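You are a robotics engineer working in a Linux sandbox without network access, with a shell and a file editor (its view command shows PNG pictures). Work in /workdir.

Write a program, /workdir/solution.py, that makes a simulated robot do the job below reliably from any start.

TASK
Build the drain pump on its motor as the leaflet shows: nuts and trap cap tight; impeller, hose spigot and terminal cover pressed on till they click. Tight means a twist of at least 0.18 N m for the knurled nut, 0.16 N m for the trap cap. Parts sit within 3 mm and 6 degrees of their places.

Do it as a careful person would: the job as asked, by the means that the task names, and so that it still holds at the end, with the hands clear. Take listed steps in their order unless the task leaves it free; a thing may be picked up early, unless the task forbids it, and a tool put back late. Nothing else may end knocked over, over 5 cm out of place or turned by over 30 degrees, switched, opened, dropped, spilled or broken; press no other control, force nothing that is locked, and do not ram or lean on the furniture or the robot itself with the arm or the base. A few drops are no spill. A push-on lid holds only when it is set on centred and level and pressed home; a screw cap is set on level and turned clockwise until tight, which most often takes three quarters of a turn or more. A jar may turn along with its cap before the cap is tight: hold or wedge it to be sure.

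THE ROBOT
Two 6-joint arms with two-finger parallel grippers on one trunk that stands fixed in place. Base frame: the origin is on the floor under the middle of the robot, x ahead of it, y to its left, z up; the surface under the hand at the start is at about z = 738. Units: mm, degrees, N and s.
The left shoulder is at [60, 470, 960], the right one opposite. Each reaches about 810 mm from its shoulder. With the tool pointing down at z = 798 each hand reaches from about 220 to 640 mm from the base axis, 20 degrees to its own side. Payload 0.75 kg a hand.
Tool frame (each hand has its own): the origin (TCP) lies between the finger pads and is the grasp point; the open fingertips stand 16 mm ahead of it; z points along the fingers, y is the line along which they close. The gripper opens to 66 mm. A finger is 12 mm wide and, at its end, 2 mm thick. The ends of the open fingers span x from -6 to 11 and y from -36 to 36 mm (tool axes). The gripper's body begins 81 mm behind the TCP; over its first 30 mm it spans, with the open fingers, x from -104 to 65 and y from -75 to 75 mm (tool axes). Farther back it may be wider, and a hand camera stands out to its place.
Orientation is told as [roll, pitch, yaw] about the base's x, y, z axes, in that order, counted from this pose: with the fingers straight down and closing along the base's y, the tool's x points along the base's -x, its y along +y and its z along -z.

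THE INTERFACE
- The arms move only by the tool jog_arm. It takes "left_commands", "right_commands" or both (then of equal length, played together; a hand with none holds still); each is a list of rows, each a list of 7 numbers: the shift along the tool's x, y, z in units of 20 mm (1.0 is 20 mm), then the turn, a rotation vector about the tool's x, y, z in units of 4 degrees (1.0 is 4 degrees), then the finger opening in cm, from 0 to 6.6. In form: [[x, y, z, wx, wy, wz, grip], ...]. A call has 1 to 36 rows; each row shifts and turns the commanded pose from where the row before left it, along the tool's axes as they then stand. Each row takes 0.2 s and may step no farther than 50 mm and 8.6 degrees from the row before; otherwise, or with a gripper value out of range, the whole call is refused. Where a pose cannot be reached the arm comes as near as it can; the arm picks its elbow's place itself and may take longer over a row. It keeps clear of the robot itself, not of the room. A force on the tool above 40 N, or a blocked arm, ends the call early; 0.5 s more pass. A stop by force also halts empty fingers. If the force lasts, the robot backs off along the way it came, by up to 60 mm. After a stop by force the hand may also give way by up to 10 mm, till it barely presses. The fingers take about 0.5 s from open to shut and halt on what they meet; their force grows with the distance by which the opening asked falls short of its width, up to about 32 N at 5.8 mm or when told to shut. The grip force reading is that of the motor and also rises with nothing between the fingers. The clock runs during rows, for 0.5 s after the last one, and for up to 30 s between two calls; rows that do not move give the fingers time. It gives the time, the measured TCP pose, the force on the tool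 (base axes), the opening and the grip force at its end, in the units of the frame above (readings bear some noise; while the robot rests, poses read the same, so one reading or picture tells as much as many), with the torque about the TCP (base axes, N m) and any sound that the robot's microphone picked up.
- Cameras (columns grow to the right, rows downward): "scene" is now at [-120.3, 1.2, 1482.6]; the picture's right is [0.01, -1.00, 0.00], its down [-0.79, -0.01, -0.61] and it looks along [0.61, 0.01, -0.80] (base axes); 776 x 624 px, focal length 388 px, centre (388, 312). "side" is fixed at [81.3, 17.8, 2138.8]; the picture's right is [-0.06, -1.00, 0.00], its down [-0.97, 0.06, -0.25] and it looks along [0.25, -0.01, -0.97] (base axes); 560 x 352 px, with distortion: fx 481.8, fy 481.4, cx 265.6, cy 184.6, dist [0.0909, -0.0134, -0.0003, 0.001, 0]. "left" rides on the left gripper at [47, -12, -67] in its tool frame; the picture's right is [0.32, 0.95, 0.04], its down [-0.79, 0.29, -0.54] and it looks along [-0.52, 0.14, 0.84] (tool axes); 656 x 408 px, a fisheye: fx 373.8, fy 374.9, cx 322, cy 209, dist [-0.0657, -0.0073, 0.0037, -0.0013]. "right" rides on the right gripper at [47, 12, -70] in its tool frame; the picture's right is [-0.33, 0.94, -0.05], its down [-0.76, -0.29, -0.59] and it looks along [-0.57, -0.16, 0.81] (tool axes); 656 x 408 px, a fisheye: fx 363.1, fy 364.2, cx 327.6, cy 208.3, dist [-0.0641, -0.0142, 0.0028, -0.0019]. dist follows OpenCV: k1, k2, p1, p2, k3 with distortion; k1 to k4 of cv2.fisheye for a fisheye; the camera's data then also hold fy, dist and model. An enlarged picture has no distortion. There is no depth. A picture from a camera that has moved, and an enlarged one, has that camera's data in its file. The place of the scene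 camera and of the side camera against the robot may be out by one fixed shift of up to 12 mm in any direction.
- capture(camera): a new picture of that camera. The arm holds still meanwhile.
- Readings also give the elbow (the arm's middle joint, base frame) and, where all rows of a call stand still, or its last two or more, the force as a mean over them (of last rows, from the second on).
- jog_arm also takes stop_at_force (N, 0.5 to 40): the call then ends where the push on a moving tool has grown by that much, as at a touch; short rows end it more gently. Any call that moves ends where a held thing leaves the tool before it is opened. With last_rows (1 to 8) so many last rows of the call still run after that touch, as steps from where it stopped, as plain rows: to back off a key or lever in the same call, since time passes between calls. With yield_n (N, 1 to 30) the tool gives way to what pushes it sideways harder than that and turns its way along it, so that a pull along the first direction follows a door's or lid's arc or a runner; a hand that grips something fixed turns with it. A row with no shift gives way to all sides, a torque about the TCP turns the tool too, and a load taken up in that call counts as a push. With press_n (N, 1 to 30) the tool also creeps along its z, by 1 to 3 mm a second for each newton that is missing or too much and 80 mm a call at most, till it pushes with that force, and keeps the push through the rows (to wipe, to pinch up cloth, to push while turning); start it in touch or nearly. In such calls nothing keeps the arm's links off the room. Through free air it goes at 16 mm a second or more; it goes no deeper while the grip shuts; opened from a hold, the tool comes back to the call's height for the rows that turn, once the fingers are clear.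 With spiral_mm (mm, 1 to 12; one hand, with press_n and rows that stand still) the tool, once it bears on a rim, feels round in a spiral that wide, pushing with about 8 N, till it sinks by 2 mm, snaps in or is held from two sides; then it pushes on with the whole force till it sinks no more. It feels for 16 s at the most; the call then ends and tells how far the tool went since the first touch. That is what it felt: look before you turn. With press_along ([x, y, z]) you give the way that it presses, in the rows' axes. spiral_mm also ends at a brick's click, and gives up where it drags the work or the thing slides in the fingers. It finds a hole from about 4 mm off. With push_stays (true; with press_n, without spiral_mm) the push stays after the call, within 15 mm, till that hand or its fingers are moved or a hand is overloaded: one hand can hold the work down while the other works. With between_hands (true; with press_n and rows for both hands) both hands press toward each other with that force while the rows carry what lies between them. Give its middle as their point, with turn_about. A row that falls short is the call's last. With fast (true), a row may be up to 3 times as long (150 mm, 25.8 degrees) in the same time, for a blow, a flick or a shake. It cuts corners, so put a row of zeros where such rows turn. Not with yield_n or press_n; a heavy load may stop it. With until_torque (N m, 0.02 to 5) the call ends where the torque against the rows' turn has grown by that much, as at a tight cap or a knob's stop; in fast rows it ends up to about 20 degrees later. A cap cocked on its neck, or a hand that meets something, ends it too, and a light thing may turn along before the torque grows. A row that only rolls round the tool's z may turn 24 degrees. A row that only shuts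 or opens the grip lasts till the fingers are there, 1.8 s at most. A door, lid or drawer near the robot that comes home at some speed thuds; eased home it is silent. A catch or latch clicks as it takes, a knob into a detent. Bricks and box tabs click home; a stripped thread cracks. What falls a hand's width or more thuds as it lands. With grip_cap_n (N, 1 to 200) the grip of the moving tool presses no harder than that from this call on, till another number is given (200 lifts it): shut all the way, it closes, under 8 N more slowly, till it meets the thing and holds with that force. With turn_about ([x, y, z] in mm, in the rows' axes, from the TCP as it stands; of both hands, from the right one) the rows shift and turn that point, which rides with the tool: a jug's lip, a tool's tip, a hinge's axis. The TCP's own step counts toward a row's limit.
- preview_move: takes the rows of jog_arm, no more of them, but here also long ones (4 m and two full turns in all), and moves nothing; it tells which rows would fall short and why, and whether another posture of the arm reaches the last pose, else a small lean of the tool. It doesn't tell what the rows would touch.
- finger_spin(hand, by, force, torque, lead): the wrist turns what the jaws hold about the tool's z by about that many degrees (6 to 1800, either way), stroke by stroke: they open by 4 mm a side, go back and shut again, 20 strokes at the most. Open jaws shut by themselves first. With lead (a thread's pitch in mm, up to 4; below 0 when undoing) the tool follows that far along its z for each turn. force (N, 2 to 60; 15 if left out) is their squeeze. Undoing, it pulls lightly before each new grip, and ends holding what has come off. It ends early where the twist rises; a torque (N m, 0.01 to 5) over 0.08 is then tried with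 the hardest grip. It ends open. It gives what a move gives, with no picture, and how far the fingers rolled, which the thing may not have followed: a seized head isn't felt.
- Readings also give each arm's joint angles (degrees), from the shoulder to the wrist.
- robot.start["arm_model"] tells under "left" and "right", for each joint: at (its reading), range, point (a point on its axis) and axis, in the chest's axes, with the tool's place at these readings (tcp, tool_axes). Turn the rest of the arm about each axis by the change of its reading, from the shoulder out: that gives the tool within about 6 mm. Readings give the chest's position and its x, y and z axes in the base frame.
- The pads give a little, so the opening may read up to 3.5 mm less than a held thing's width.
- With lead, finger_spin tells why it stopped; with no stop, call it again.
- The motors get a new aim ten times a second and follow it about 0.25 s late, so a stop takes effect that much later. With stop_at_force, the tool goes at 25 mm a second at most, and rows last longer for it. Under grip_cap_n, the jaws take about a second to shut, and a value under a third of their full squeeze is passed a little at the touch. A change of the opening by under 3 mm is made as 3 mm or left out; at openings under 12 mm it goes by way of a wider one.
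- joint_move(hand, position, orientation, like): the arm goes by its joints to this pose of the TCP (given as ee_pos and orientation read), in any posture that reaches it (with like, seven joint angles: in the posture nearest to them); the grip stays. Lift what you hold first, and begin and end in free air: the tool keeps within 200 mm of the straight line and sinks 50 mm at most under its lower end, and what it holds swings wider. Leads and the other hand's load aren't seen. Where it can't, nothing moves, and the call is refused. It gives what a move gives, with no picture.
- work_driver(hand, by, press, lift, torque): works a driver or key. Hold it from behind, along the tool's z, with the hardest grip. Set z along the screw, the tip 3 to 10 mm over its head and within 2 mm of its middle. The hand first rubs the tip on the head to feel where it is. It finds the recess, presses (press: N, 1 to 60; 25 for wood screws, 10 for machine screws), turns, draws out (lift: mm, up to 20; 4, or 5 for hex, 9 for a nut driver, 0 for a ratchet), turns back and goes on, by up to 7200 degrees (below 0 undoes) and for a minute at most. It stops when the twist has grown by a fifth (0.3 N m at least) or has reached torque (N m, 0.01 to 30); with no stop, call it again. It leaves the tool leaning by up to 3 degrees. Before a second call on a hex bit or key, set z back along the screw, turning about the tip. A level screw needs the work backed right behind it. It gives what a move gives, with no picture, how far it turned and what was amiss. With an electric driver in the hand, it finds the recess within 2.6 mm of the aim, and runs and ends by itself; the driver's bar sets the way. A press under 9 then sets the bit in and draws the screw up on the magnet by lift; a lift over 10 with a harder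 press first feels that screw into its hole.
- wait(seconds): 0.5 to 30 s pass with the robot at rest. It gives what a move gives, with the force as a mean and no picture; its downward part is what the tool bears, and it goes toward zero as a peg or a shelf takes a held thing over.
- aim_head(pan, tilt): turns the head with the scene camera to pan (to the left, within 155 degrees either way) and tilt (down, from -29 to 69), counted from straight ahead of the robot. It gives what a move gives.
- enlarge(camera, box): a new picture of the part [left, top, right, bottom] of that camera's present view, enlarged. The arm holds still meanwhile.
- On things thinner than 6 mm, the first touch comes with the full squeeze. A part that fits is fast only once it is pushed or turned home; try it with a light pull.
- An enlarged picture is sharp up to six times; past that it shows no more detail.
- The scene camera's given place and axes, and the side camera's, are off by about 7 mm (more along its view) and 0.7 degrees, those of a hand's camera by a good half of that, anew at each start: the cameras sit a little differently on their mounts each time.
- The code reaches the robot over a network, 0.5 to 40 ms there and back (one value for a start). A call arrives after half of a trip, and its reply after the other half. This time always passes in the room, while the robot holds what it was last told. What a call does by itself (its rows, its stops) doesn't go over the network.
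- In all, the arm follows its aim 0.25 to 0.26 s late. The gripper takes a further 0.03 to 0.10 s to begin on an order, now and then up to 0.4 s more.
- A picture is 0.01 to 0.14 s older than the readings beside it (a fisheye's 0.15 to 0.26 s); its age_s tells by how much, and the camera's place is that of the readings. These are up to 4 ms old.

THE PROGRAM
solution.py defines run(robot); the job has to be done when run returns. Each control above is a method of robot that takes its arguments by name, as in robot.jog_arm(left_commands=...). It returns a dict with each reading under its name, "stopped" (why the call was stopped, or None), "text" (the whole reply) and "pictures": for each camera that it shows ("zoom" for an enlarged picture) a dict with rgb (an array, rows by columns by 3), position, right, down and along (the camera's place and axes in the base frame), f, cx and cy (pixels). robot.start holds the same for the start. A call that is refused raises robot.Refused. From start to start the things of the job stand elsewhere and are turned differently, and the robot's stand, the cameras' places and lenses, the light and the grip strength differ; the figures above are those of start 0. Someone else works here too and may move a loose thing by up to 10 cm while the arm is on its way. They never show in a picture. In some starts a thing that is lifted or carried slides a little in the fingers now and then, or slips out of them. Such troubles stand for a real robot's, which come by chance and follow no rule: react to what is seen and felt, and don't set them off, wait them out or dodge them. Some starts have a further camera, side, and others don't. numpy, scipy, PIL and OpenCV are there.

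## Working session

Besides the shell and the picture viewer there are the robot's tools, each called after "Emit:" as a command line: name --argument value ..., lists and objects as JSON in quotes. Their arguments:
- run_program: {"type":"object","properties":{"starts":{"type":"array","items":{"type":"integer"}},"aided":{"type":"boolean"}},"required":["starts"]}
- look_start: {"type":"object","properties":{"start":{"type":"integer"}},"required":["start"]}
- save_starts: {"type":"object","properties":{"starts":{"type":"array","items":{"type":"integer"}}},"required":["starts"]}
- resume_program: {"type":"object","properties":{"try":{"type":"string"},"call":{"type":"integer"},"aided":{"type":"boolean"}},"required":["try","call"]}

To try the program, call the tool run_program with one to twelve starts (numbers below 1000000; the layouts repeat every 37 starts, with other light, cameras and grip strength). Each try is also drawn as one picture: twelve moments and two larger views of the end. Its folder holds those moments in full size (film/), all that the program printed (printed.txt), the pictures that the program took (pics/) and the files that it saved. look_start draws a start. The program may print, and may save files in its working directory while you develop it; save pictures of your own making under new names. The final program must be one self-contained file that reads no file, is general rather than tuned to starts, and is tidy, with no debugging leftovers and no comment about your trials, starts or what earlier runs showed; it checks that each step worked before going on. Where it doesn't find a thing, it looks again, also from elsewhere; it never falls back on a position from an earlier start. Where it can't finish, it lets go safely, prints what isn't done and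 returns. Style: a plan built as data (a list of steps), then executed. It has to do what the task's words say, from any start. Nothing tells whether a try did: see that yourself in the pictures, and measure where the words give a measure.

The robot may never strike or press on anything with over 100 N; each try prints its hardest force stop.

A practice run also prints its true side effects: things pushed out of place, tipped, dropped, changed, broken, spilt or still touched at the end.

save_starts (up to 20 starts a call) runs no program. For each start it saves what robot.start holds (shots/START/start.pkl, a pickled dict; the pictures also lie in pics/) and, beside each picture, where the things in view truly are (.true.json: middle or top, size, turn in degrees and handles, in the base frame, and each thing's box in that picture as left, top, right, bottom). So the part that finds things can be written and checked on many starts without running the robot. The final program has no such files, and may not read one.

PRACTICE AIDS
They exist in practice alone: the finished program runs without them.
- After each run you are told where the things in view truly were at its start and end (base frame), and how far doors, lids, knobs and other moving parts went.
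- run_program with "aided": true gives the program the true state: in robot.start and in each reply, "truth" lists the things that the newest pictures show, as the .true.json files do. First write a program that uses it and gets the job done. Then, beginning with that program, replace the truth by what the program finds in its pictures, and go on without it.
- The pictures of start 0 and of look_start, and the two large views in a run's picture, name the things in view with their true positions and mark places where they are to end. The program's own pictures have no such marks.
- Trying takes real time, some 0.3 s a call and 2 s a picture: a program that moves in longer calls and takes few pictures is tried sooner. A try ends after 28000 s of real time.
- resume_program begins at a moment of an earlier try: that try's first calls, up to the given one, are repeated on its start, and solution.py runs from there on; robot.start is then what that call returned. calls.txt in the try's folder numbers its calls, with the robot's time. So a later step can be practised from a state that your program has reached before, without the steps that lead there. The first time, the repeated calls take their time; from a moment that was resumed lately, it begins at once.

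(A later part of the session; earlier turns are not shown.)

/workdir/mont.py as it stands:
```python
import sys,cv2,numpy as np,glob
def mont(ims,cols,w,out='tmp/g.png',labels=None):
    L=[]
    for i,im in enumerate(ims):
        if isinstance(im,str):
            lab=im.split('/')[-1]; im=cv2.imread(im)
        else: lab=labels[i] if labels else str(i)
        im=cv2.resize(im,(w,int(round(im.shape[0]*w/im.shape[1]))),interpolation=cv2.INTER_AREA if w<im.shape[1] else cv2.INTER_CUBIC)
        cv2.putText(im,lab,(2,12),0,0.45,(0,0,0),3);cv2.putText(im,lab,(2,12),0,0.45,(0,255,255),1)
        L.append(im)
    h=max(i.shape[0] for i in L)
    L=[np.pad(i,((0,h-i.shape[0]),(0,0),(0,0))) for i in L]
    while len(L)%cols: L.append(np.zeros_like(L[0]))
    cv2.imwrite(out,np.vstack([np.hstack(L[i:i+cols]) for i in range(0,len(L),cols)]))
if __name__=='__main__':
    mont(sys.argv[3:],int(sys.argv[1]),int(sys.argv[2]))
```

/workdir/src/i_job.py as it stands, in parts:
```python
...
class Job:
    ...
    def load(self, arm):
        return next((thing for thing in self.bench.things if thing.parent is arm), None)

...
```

```bash
cd /workdir && ls runs/104_start32/pics | grep scene.png | sort -n | tr '\n' ' '; python mont.py 3 520 runs/104_start32/pics/{984,991,997}_zoom.png
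```

```text
000_scene.png 006_scene.png 148_scene.png 164_scene.png 246_scene.png 335_scene.png 980_scene.png 1004_scene.png 1081_scene.png 1105_scene.png 1182_scene.png 1206_scene.png 1283_scene.png 1307_scene.png 
```

View /workdir/tmp/g.png

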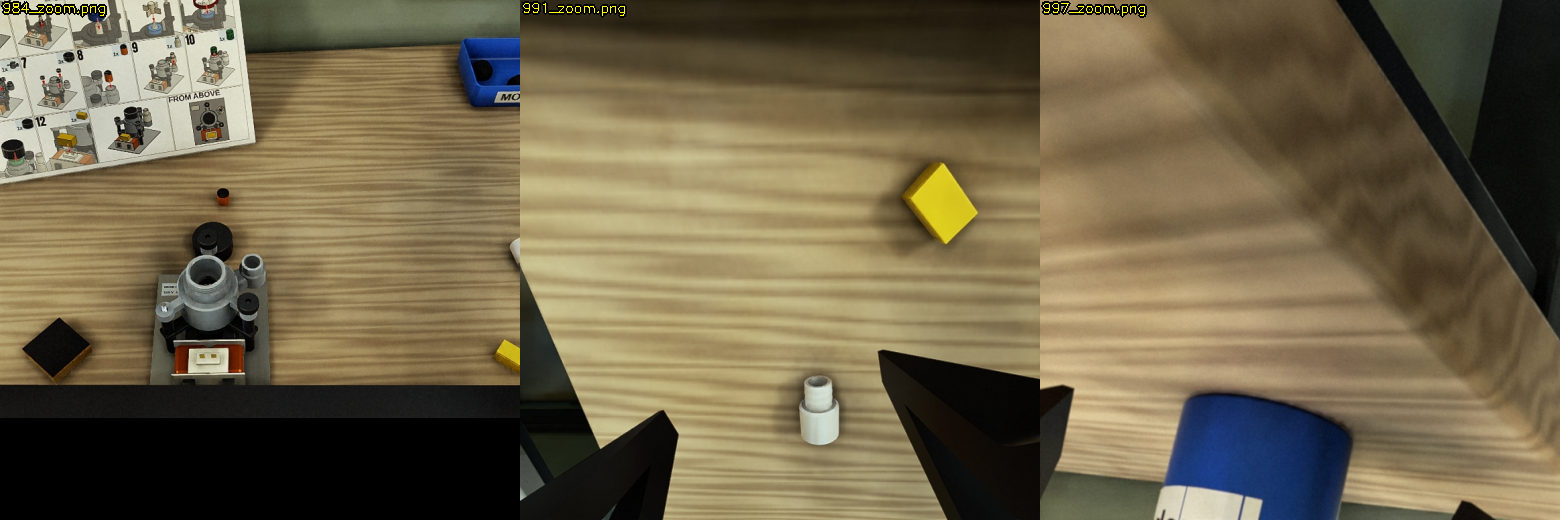

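Emit:
save_starts --starts '[32]'

```text
shots/32: start.pkl, 
```

```bash
cd /workdir && ls shots/32 shots/32/pics; python - <<'E'
import json,glob,cv2,numpy as np
for f in glob.glob('shots/32/**/*.true.json',recursive=True):
    d=json.load(open(f)); print(f,[(t['name'],t.get('centre')) for t in (d if isinstance(d,list) else d.get('things',[])) if 'nut' in t['name'] or 'motor' in t['name']])
ims=[cv2.resize(cv2.imread(f'runs/104_start32/pics/{n}_scene.png')[200:410,70:650],None,fx=1.4,fy=1.4,interpolation=cv2.INTER_CUBIC) for n in ('006','148','164','246','335','980')]
cv2.imwrite('tmp/g.png',np.vstack([np.hstack(ims[i:i+2]) for i in (0,2,4)]))
E
```

```text
shots/32:
pics
start.pkl

shots/32/pics:
000_left.json
000_left.png
000_right.json
000_right.png
000_scene.json
000_scene.png
000_side.json
000_side.png
```

View /workdir/tmp/g.png

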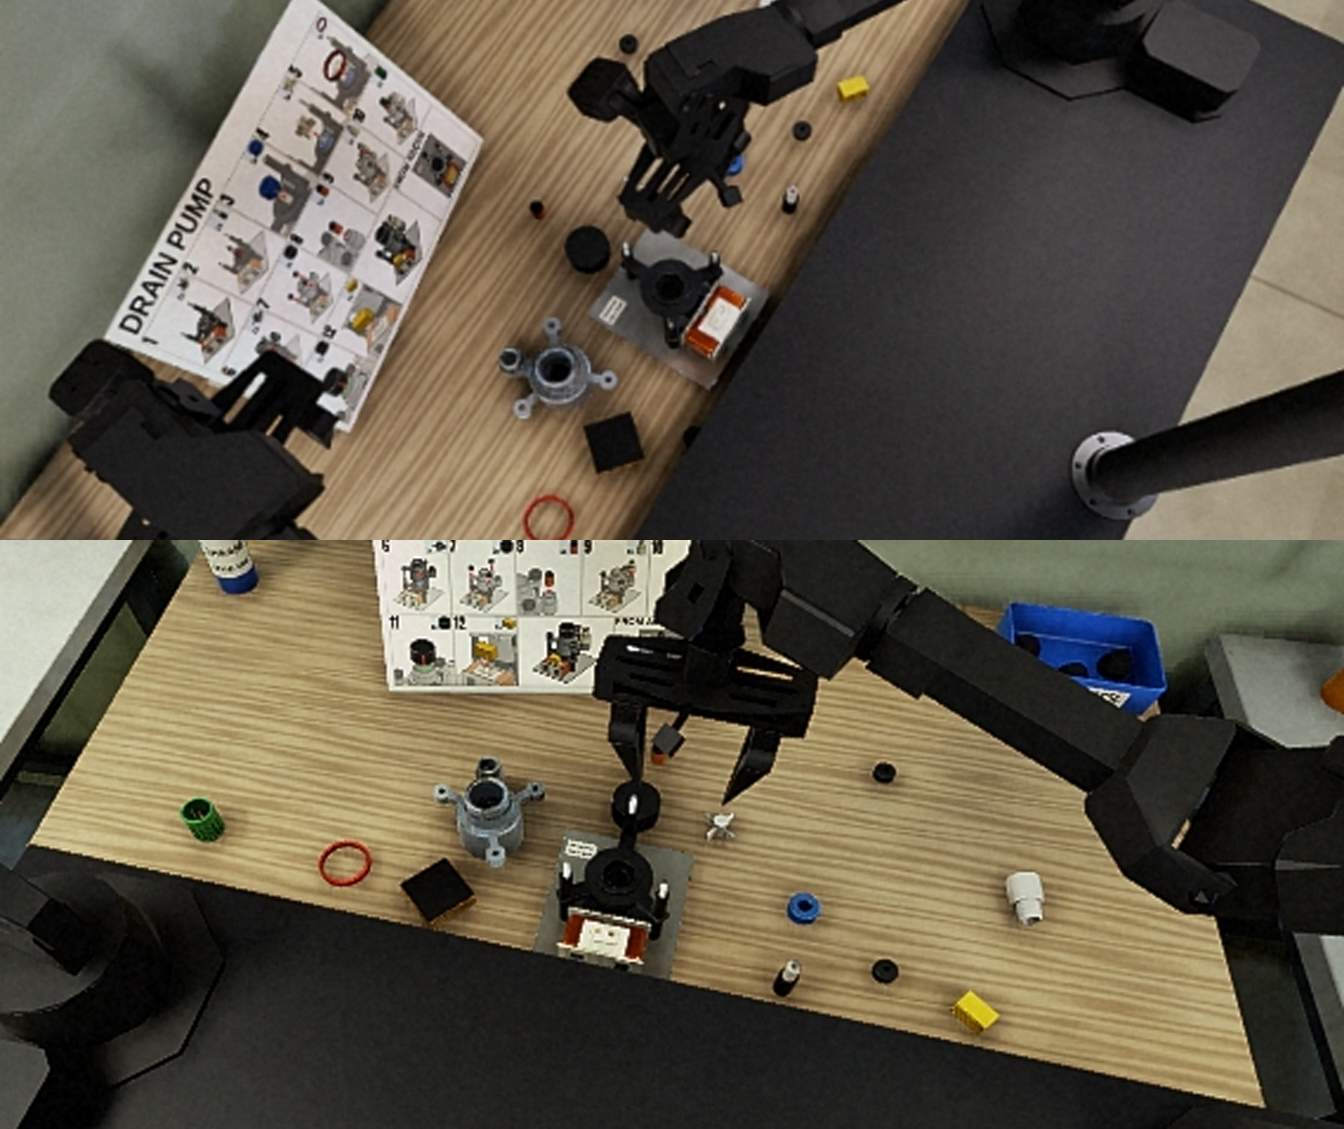

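```bash
cd /workdir && ls runs/104_start32/pics | grep png | sort -n | awk -F_ '$1<150 {printf "%s ", $1}'; python - <<'E'
import cv2,numpy as np
a=cv2.imread('shots/32/pics/000_side.png'); b=cv2.imread('shots/32/pics/000_scene.png')[150:400,150:720]
a=cv2.resize(a,None,fx=2.4,fy=2.4,interpolation=cv2.INTER_CUBIC)[100:640]; b=cv2.resize(b,(a.shape[1],int(b.shape[0]*a.shape[1]/b.shape[1])),interpolation=cv2.INTER_CUBIC)
cv2.imwrite('tmp/g.png',np.vstack([a,b]))
E
```

```text
000 000 000 000 006 007 008 009 010 011 012 017 020 023 027 031 035 038 045 047 051 054 058 062 065 074 081 086 094 098 103 110 115 121 126 133 137 144 148 149 
```

View /workdir/tmp/g.png

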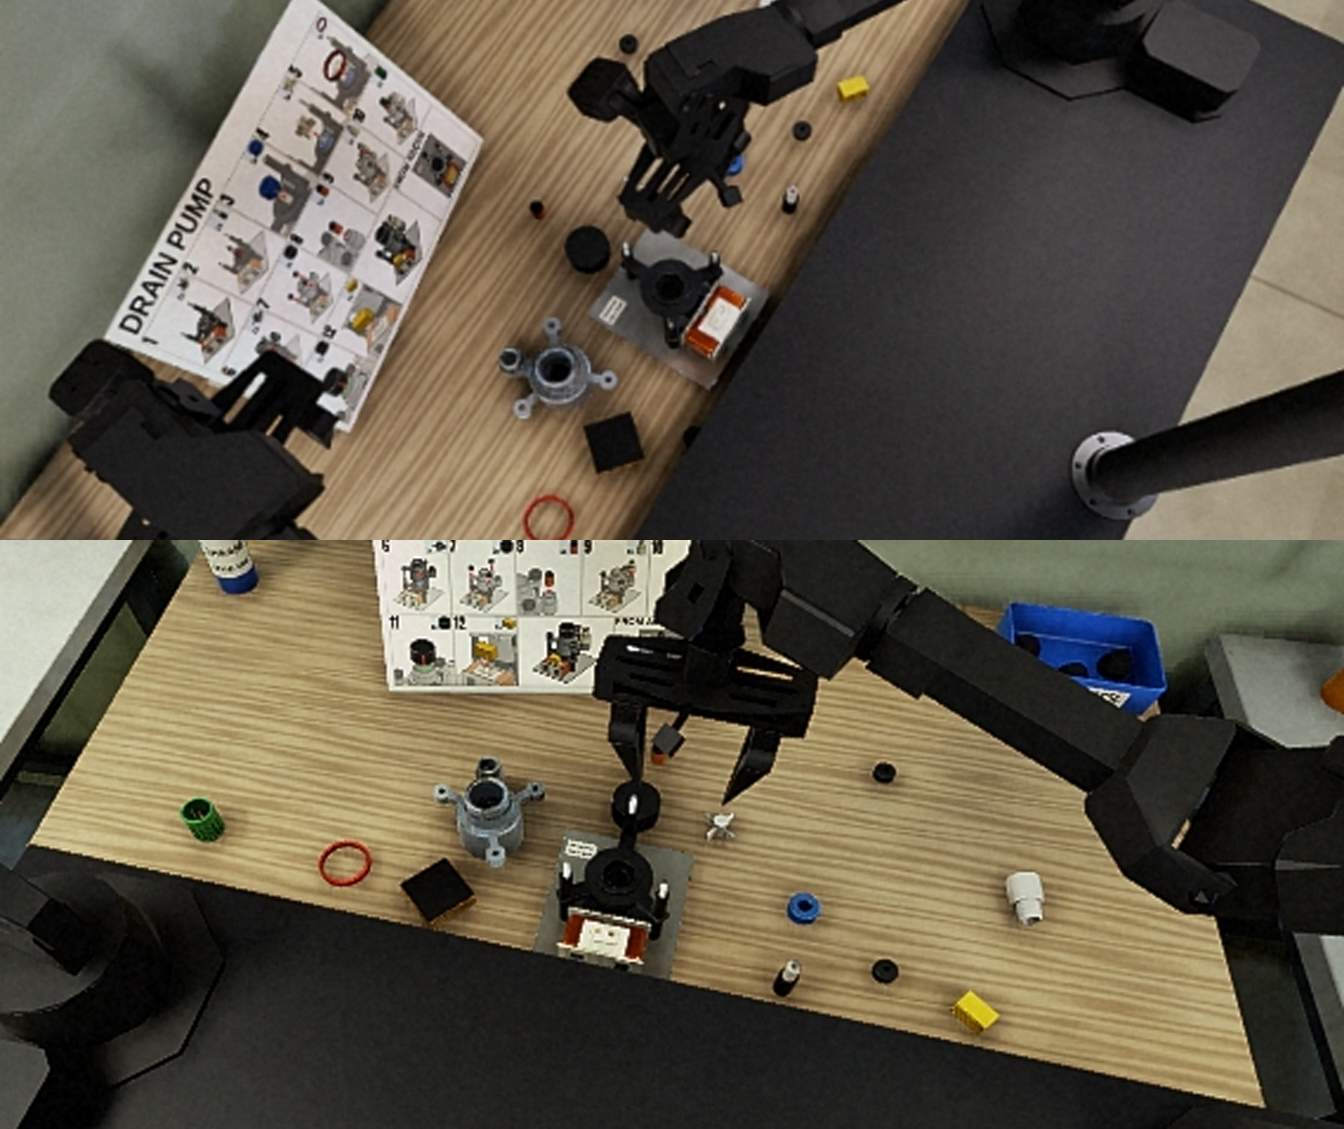

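```bash
cd /workdir && ls runs/104_start32 | head -30 && ls runs/104_start32/pics | head -80 && cat runs/104_start32/printed.txt | head -30
```

```text
calls.txt
film
film.png
pics
printed.txt
solution.py
000_left.json
000_left.png
000_right.json
000_right.png
000_scene.json
000_scene.png
000_side.json
000_side.png
006_scene.json
006_scene.png
007_zoom.json
007_zoom.png
008_zoom.json
008_zoom.png
009_zoom.json
009_zoom.png
010_zoom.json
010_zoom.png
011_zoom.json
011_zoom.png
012_zoom.json
012_zoom.png
017_zoom.json
017_zoom.png
020_zoom.json
020_zoom.png
023_zoom.json
023_zoom.png
027_zoom.json
027_zoom.png
031_zoom.json
031_zoom.png
035_zoom.json
035_zoom.png
038_zoom.json
038_zoom.png
045_zoom.json
045_zoom.png
047_zoom.json
047_zoom.png
051_zoom.json
051_zoom.png
054_zoom.json
054_zoom.png
058_zoom.json
058_zoom.png
062_zoom.json
062_zoom.png
065_zoom.json
065_zoom.png
074_zoom.json
074_zoom.png
081_zoom.json
081_zoom.png
086_zoom.json
086_zoom.png
094_zoom.json
094_zoom.png
098_zoom.json
098_zoom.png
1004_scene.json
1004_scene.png
1005_zoom.json
1005_zoom.png
1006_zoom.json
1006_zoom.png
1007_zoom.json
1007_zoom.png
1008_zoom.json
1008_zoom.png
1009_zoom.json
1009_zoom.png
1010_zoom.json
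1010_zoom.png
1015_zoom.json
1015_zoom.png
1019_zoom.json
1019_zoom.png
1025_zoom.json
1025_zoom.png
Trouble: the right arm was stopped in row 3 (right hand): the held thing left the tool; the commanded pose is now the measured one.
Trouble: no knurled nut in sight.
Trouble: the knurled nut is not where it was.
Trouble: no knurled nut in sight.
Trouble: the knurled nut is not where it was.
Trouble: no knurled nut in sight.
Trouble: the knurled nut is not where it was.
Trouble: no knurled nut in sight.
Trouble: the knurled nut is not where it was.
Trouble: no knurled nut in sight.
Giving up: too many attempts have failed.
Tightened: knurled nut 0.27 N m, knurled nut 0.28 N m
Not fitted: knurled nut, check valve, hose spigot, coin strainer, trap cap, terminal cover
```

```bash
cd /workdir && wc -l src/* && cat src/g_xfind.py
```

```text
   101 src/a_geom.py
   266 src/b_vision.py
   126 src/c_parts.py
    39 src/d_kin.py
    71 src/e_est.py
   221 src/f_arm.py
   142 src/g_world.py
   269 src/g_xfind.py
   212 src/h_plan.py
   827 src/i_job.py
  2274 total


# ---------------------------------------------------------------- finding things

class Head:
    """The scene camera."""
    keys = ["head"]

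    def __init__(self, robot, belief):
        self.robot, self.belief, self.told = robot, belief, None
        belief.reset("head", 0, np.r_[8, 8, 11, [0.7 * DEG] * 3])

    def camera(self):
        return self.told @ twist(self.belief["head"])

    def look(self):
        """One picture of the whole table, put together from enlarged ones."""
        self.robot.aim_head(pan=0, tilt=53)
        self.robot.wait(seconds=0.5)
        picture = self.robot.capture(camera="scene")["pictures"]["scene"]
        whole = View(picture)
        self.told, (width, height) = whole.told, whole.size // 3 + 3
        bottom = int(min(whole.project(apply(inv(whole.told), (170, 0, 738)))[1], whole.size[1]))
        boxes = [[int(left), int(top), int(left + width), int(top + height)] for left in np.linspace(0, whole.size[0] - width, 3)
                 for top in (max(bottom - 1.5 * height, 0), bottom - height)]
        return stitched(picture, boxes[0][1], bottom, [self.robot.enlarge(camera="scene", box=box)["pictures"]["zoom"] for box in boxes])


def stitched(picture, top, bottom, tiles):
    """Those rows of the picture at three times its size, with the tiles laid over it."""
    result = dict(picture, f=3 * picture["f"], cx=3 * picture["cx"], cy=3 * (picture["cy"] - top),
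                  rgb=cv2.resize(picture["rgb"][top:bottom], None, fx=3, fy=3))
    for tile in tiles:
        k = result["f"] / tile["f"]
        move = [[k, 0, result["cx"] - 0.5 - k * (tile["cx"] - 0.5)], [0, k, result["cy"] - 0.5 - k * (tile["cy"] - 0.5)]]
        cv2.warpAffine(tile["rgb"], np.array(move), result["rgb"].shape[1::-1], result["rgb"], borderMode=cv2.BORDER_TRANSPARENT)
    return View(result)


class Chart:
    """A picture's colours laid out on the table's plane, a cell to a millimetre."""
    CORNER, SIZE, FARTHEST = np.array([150, -780]), (780, 1560), 860

    def __init__(self, bench, view, camera):
        self.bench, self.view, self.camera, self.eye = bench, view, camera, camera[:3, 3]
        cells = np.dstack([*np.indices(self.SIZE, np.float32) + self.CORNER[:, None, None], np.full(self.SIZE, bench.top)]).astype(np.float32)
        seen = cv2.transform(cells, inv(camera)[:3])
        pixels = view.project(seen).astype(np.float32)
        clear = (cv2.remap(view.free, pixels, None, cv2.INTER_NEAREST) > 0) & (seen[..., 2] < 2.2 * (self.eye[2] - bench.top))
        clear &= cells[..., 0] + (self.eye[0] - cells[..., 0]) * (835 - bench.top) / (self.eye[2] - bench.top) > 178
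        r, g, b = np.log(cv2.GaussianBlur(cv2.remap(view.rgb, pixels, None, cv2.INTER_LINEAR).astype(np.float32), (0, 0), 0.8) + 8).transpose(2, 0, 1)
        redness, warmth, light = r - g, (r + g) / 2 - b, np.maximum(r, g)
        middle = clear & (warmth > 0.15) & (np.abs(cells[..., 0] - 470) < 230) & (np.abs(cells[..., 1]) < 600)
        middle[0, 0] = True
        red, warm = np.median(redness[middle]), np.median(warmth[middle])
        plain = (middle & (np.abs(redness - red) < 0.12) & (np.abs(warmth - warm) < 0.2)).astype(np.float32)
        self.light = light - (cv2.blur(light * plain, (201, 201)) + 0.01 * np.median(light[middle])) / (cv2.blur(plain, (201, 201)) + 0.01)
        self.colours = np.select(
            [~clear, (b - r > 0.5) & (b - g > 0.22), (redness < -0.27) & (g - b > 0.12), redness > max(0.5, red + 0.27),
             (self.light < -0.75) & (warmth < 0.75 * warm) | (self.light < -1.3), warmth < 0.55 * warm, (warmth > warm + 0.45) & (self.light > -0.6)],
            [UNSEEN, BLUE, GREEN, RED, BLACK, PALE, YELLOW], WOOD).astype(np.uint8)
        self.wood, self.beyond = self.colours == WOOD, ~clear
        wide = cv2.morphologyEx(np.uint8(self.colours == BLACK), cv2.MORPH_OPEN, np.ones((1, 161)))
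        self.colours[wide > 0] = UNSEEN
        _, patches = cv2.connectedComponents(cv2.morphologyEx(np.uint8(self.wood), cv2.MORPH_OPEN, np.ones((41, 41))))
        boards = np.uint8(np.isin(patches, np.unique(patches[middle])) & (patches > 0))
        self.table = cv2.fillConvexPoly(boards, cv2.convexHull(cv2.findNonZero(boards)), 1) if boards.any() else boards

    def cell(self, points):
        """The cells in front of which these points appear."""
        rays = points - self.eye
        return np.round(self.eye[:2] + rays[..., :2] * (self.bench.top - self.eye[2]) / rays[..., 2:] - self.CORNER).astype(np.int32)

    def cover(self, thing):
        outline = cv2.convexHull(self.cell(thing.cloud())[:, ::-1].copy())
        hidden = cv2.dilate(cv2.fillConvexPoly(0 * self.colours, outline, 1), np.ones((5, 5)))
        if thing is self.bench.motor and self.bench.fallen:
            # What has fallen may lie on the base plate, so that counts as a part of the table.
            cells = np.argwhere(hidden)
            eye, points = (apply(inv(thing.pose()), p) / self.bench.scale for p in (self.eye, np.c_[cells + self.CORNER, np.full(len(cells), self.bench.top)]))
            heights = eye[2] + np.hstack([MOTOR.first_hit(eye, some) for some in np.array_split(points, 12)]) * (points[:, 2] - eye[2])
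            plate, hidden[tuple(cells.T)] = hidden > 0, heights > 6.2
            hidden = cv2.dilate(hidden, np.ones((7, 7)))
            self.wood |= plate & (hidden == 0) & (self.colours == PALE)
            self.colours[self.wood] = WOOD
        self.colours[(hidden > 0) & ~self.wood] = UNSEEN

    def behind(self, points):
        """The colours with which these points appear."""
        return self.colours[tuple(np.clip(self.cell(points), 0, np.subtract(self.SIZE, 1)).T)]

    def shows(self, points):
        """The share of these points that are in open view."""
        return np.mean(self.behind(points) != UNSEEN)

    def taken(self, points):
        """Whether something that is not known to be there lies on the table under these points."""
        for thing in self.bench.things:
            self.cover(thing)
        outline = cv2.convexHull(np.int32(points[:, 1::-1] - self.CORNER[::-1]))
        strange = cv2.morphologyEx(np.uint8(~self.wood & (self.colours != UNSEEN)), cv2.MORPH_OPEN, np.ones((11, 11))) & self.table
        log("  taken", cv2.countNonZero(strange & cv2.dilate(cv2.fillConvexPoly(0 * strange, outline, 1), np.ones((15, 15)))), self.shows(points))  # dev
        return cv2.countNonZero(strange & cv2.dilate(cv2.fillConvexPoly(0 * strange, outline, 1), np.ones((15, 15)))) > 300

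    def blobs(self, kind, count):
        """The cells that look most like the middle of such a thing, with wood all round it."""
        size = min(int(1.3 * kind.model.radius + 0.35 * kind.model.height), 130)
        if kind.paint == [WOOD]:
            slope = np.hypot(cv2.Sobel(self.light, -1, 1, 0), cv2.Sobel(self.light, -1, 0, 1))
            inner = np.clip(slope - np.percentile(slope[self.wood], 97), 0, 0.3) * 10 * cv2.erode(np.uint8(self.wood), np.ones((15, 15)))
            # The block has a black sole, and the table's own corners look much like it.
            inner += 0.5 * (self.colours != UNSEEN) * cv2.morphologyEx(np.uint8(~self.wood), cv2.MORPH_TOPHAT, np.ones((75, 75)))
            inner *= cv2.erode(self.table | self.beyond, np.ones((21, 201)))
        else:
            inner = np.isin(self.colours, colours_of(kind))
            widest = min(int(1.5 * size) + 20 | 1, 115)
            if kind.model is MOTOR:
                inner, widest = np.where(self.colours == PALE, 0.3, inner), 261
            inner = inner * cv2.morphologyEx(np.uint8(~self.wood), cv2.MORPH_TOPHAT, np.ones((widest, widest)))
        inner = inner * self.table
        inner[self.FARTHEST - self.CORNER[0]:] = 0
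        mass = cv2.blur(cv2.blur(np.float32(inner), (size, size)), (size, size))
        cells = list(np.argwhere((mass > 0.04) & (mass >= cv2.dilate(mass, np.ones((size // 2 | 1,) * 2)))))
        patches = [cv2.dilate(np.uint8(inner > 0), np.ones((5, 5)))]
        if kind.model is HOUSING:
            # Its lugs may reach to other things in the picture.
            patches.append(cv2.morphologyEx(np.isin(self.colours, (PALE, BLACK)) * self.table, cv2.MORPH_OPEN, np.ones((27, 27))))
        for _, _, boxes, middles in map(cv2.connectedComponentsWithStats, patches):
            cells += list(middles[(boxes[:, 2:4].max(1) > 0.6 * size) & (boxes[:, 2:4].max(1) < 2.6 * size), ::-1].astype(int))
        merit, found = mass * cv2.blur(np.float32(self.wood | (self.colours == UNSEEN)), (2 * size + 50,) * 2) ** 2, []
        for cell in sorted(cells, key=lambda cell: -merit[tuple(cell)]):
            if merit[tuple(cell)] > 0.012 and all(norm(cell - other) > size / 3 for other in found):
                found.append(cell)
        return found[:count]

    def placed(self, kind, cell, axes):
        """The pose with these axes in which the thing rests on the table and appears at that cell."""
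        middle = axes[:, 2] * kind.model.height * self.bench.scale / 2
        height = middle[2] - (kind.model.cloud @ axes[2]).min(initial=0) * self.bench.scale
        ray = np.r_[cell + self.CORNER, self.bench.top] - self.eye
        return pose(self.eye + ray * (1 + height / ray[2]) - middle, axes)

    def match(self, kind, cell, axes, riders):
        """Slides the thing's painted outline round a cell. Gives the best likeness and the pose there."""
        size = math.hypot(kind.model.radius, kind.model.height / 2)
        step = int(size / 42) + 1
        half, play = int((1.25 * size + 9) / step), int((12 + 0.35 * size) / step)
        grid = (np.indices((2 * half + 1,) * 2).reshape(2, -1).T - half) * step + cell + self.CORNER
        where = self.placed(kind, cell, axes)
        nearest, paint = np.full(len(grid), np.inf), np.full(len(grid), WOOD)
        for part, offset in [(kind, np.eye(4))] + riders:
            eye, points = (apply(inv(where @ offset), p) / self.bench.scale for p in (self.eye, np.c_[grid, 0 * paint + self.bench.top]))
            share = part.model.first_hit(eye, points)
            hit = np.flatnonzero(share < nearest)
            nearest[hit], paint[hit] = share[hit], part.paint[0]
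            for colour, normal, beyond in part.paint[1:]:
                paint[hit[(eye + share[hit, None] * (points[hit] - eye)) @ normal > beyond]] = colour
        paint = paint.reshape(2 * half + 1, -1)
        rim = np.abs(cv2.distanceTransform(np.uint8(paint == WOOD), cv2.DIST_L2, 3) - 3.5) < 2.1
        rows, columns = (np.clip(at + step * np.arange(-half - play, half + play + 1), 0, most - 1) for at, most in zip(cell, self.SIZE))
        patch = self.colours[np.ix_(rows, columns)]
        layers = [(np.select([patch == WOOD, patch == UNSEEN], [0, -0.1], -0.8), rim / rim.sum())]
        layers += [(np.select([patch == WOOD, patch == UNSEEN, patch == colour], [0, 0.55, 1], 0.45), (paint == colour) / (paint != WOOD).sum())
                   for colour in np.unique(paint)[1:]]
        _, best, _, at = cv2.minMaxLoc(sum(cv2.matchTemplate(np.float32(seen), np.float32(shape), cv2.TM_CCORR) for seen, shape in layers))
        return best, self.placed(kind, cell + step * (np.array(at[::-1]) - play), axes)

    def sighting(self, kind, cell, riders=()):
        """The likeness and the pose of such a thing near that cell, by its colours and then by its edges."""
        guesses = []
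        for rank, (tip, spin) in enumerate([UP] if kind.model is HOUSING and kind not in self.bench.fallen else kind.postures):
            turns = [lying(yaw, tip, spin) for yaw in range(0, 360 if tip % 180 else kind.period or 1, 15)]
            if kind.paint == [WOOD]:
                guesses += [(0.6, self.placed(kind, cell, axes), rank, 11) for axes in turns]
            else:
                matches = sorted((self.match(kind, cell, axes, list(riders)) for axes in turns), key=lambda guess: -guess[0])
                guesses += [(*guess, rank, 2.5) for guess in matches[:3]]
        least, results = max(0.5, max(guess[0] for guess in guesses) - 0.12), [(-math.inf, 0.0, None)]
        for likeness, where, rank, shift in guesses:
            if likeness > least:
                rock = 4 * (kind.model is HOUSING and rank > 0)
                spread = spread_about(pose(Z * kind.model.height / 2, where[:3, :3].T), (shift, shift, 0), (rock, rock, 6))
                start = self.bench.nominal(inv(self.camera) @ where)
                fit = self.view.find(kind.model, start, np.c_[spread, np.r_[inv(start)[:3, 3] * self.bench.doubt, 0, 0, 0]])
                found = self.camera @ fit.pose
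                where = self.placed(kind, self.cell(apply(found, Z * kind.model.height / 2)), found[:3, :3])
                merit = likeness + (fit.support - 0.3) * (fit.count / 150) ** 0.4 - (0.02 if kind in self.bench.fallen else 0.15) * bool(rank)
                results.append((merit, likeness + fit.support - 0.03 * rock, where))
        return max(results, key=lambda result: result[0])[1:]

    def by_edges(self, kind, places):
        """(support, pose) wherever such a thing shows near these places by its edges, and is not of another colour."""
        found, middle = [], Z * kind.model.height / 2
        for (tip, spin), place in itertools.product(kind.postures[:2], places):
            for yaw in range(0, 360 if tip % 180 else kind.period or 1, 30):
                axes = lying(yaw, tip, spin)
                start = self.bench.nominal(inv(self.camera) @ self.placed(kind, self.cell(np.r_[place, self.bench.top] + middle), axes))
                fit = self.view.find(kind.model, start, spread_about(pose(middle, axes.T), (8, 8, 0), (0, 0, 10)))
                where = self.camera @ pose(fit.pose[:3, 3] * self.bench.scale, fit.pose[:3, :3])
                colours = self.behind(apply(where, kind.model.cloud * self.bench.scale))
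                if fit.count > 70 and np.isin(colours, colours_of(kind)).sum() > 0.6 * np.sum(colours != UNSEEN) and apply(where, middle)[0] > 183:
                    found.append((fit.support - 0.12 * ((tip, spin) != kind.postures[0]), where))
        return found

    def clutter(self):
        """Points on the fronts of the large things that stand on the table and are no part of the job."""
        wood = cv2.morphologyEx(np.uint8(self.wood), cv2.MORPH_OPEN, np.ones((25, 25)))
        table = cv2.erode(self.table, np.ones((81, 81)), borderValue=0)
        bulk = cv2.morphologyEx(np.uint8(~self.wood & (self.colours != UNSEEN)), cv2.MORPH_CLOSE, np.ones((9, 9)))
        bulk = cv2.morphologyEx(bulk, cv2.MORPH_OPEN, np.ones((25, 25))) & (cv2.blur(np.float32(self.colours == BLACK), (61, 61)) < 0.35)
        points = [np.zeros((0, 3))]
        for cell in np.argwhere((bulk & table)[::12, ::12]) * 12:
            foot = cell + self.CORNER
            way, far = unit(foot - self.eye[:2]), norm(foot - self.eye[:2])
            ray = tuple(np.clip(cell + np.outer(np.arange(-30, 620, 10), way), 0, np.subtract(self.SIZE, 1)).astype(int).T)
            if foot[0] > 480 and abs(foot[1]) < 660 and not bulk[ray][:3].all():
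                length = 10 * np.argmax(np.r_[(wood & table)[ray][3:], 1])
                points.append([(*foot, z) for z in self.bench.top + np.arange(0, (self.eye[2] - self.bench.top) * length / (far + length) + 9, 18)])
        return np.vstack(points)

    def ground(self):
        """A grid of places that lie well inside the table's edges."""
        cells = np.argwhere(cv2.erode(self.table, np.ones((61, 61)), borderValue=0)[::12, ::12]) * 12.0
        # The floor in front of the table may have its colour, but is darker.
        light, columns = cv2.blur(self.light, (9, 9)), np.arange(230, 1330, 8)
        steps = (np.clip(light[12:] - light[:-12], 0, 0.35) - 0.15) * (self.colours[12:] == WOOD)
        for slope in np.linspace(-0.2, 0.2, 81):
            rows = np.clip(np.arange(20, 260, 2)[:, None] + slope * (columns - 780), 0, None).astype(int)
            for row in 26 + 2 * np.flatnonzero(steps[rows, columns].sum(1) > 7):
                cells = cells[cells[:, 0] > row + slope * (cells[:, 1] - 780) + 36]
        return cells + self.CORNER


def take_stock(bench, eye, view):
    """Checks the known things against a picture, forgets those that are gone and looks for all that are missing."""
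    chart, motor, near_by = Chart(bench, view, eye.camera()), bench.motor, isinstance(eye, Arm)
    if motor.parent:
        motor.loosen((2, 2, 0), (0, 0, 1))
    if not motor.parent or chart.shows(motor.cloud()) > 0.75 and not bench.see(eye, view, motor, 0.4):
        riders = [(thing.kind, inv(motor.pose()) @ thing.pose()) for thing in bench.things if thing.parent is motor]
        score, where = max([(0, None)] + [chart.sighting(motor.kind, cell, riders) for cell in chart.blobs(motor.kind, 4)], key=lambda found: found[0])
        for rock in (0, 1.5) if score > 1.1 else ():
            bench.rest(motor, where, 30, 5)
            motor.loosen((0, 0, rock), (rock, rock, 0))
            if bench.see(eye, view, motor):
                break
        else:
            raise Trouble("the motor is not in sight")
        chart = Chart(bench, view, eye.camera())
    for thing in sorted(bench.things, key=lambda thing: (thing.loose, -thing.kind.model.radius)):
        if thing.loose and chart.shows(thing.cloud()) > 0.75 and not bench.see(eye, view, thing, 0.4):
            bench.forget(thing, near_by)
        else:
            chart.cover(thing)
    for least in (1.4, 1.12):
        sightings = [(*chart.sighting(kind, cell), kind) for kind in KINDS.values() if bench.missing(kind)
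                     for cell in chart.blobs(kind, (2 if least > 1.3 else 7) + 2 * bench.missing(kind))]
        for score, where, kind in sorted(sightings, key=lambda found: -found[0]):
            if score > least and bench.missing(kind) and chart.shows(apply(where, kind.model.cloud)) > (0.3 if score > 1.45 else 0.7) \
                    and not bench.disbelieves(kind, where, score, near_by):
                thing = Thing(kind, bench)
                bench.things.append(thing)
                bench.rest(thing, where, 25, 6)
                if kind in bench.fallen and cKDTree(motor.cloud()).query(thing.cloud())[0].min() < 25:
                    thing.loosen((0, 0, 4), (5, 5, 0))
                bench.see(eye, view, thing, search=False)
                chart.cover(thing)
                log("found", kind.name, score, thing.middle(), tilt(where))  # dev
    return chart
```

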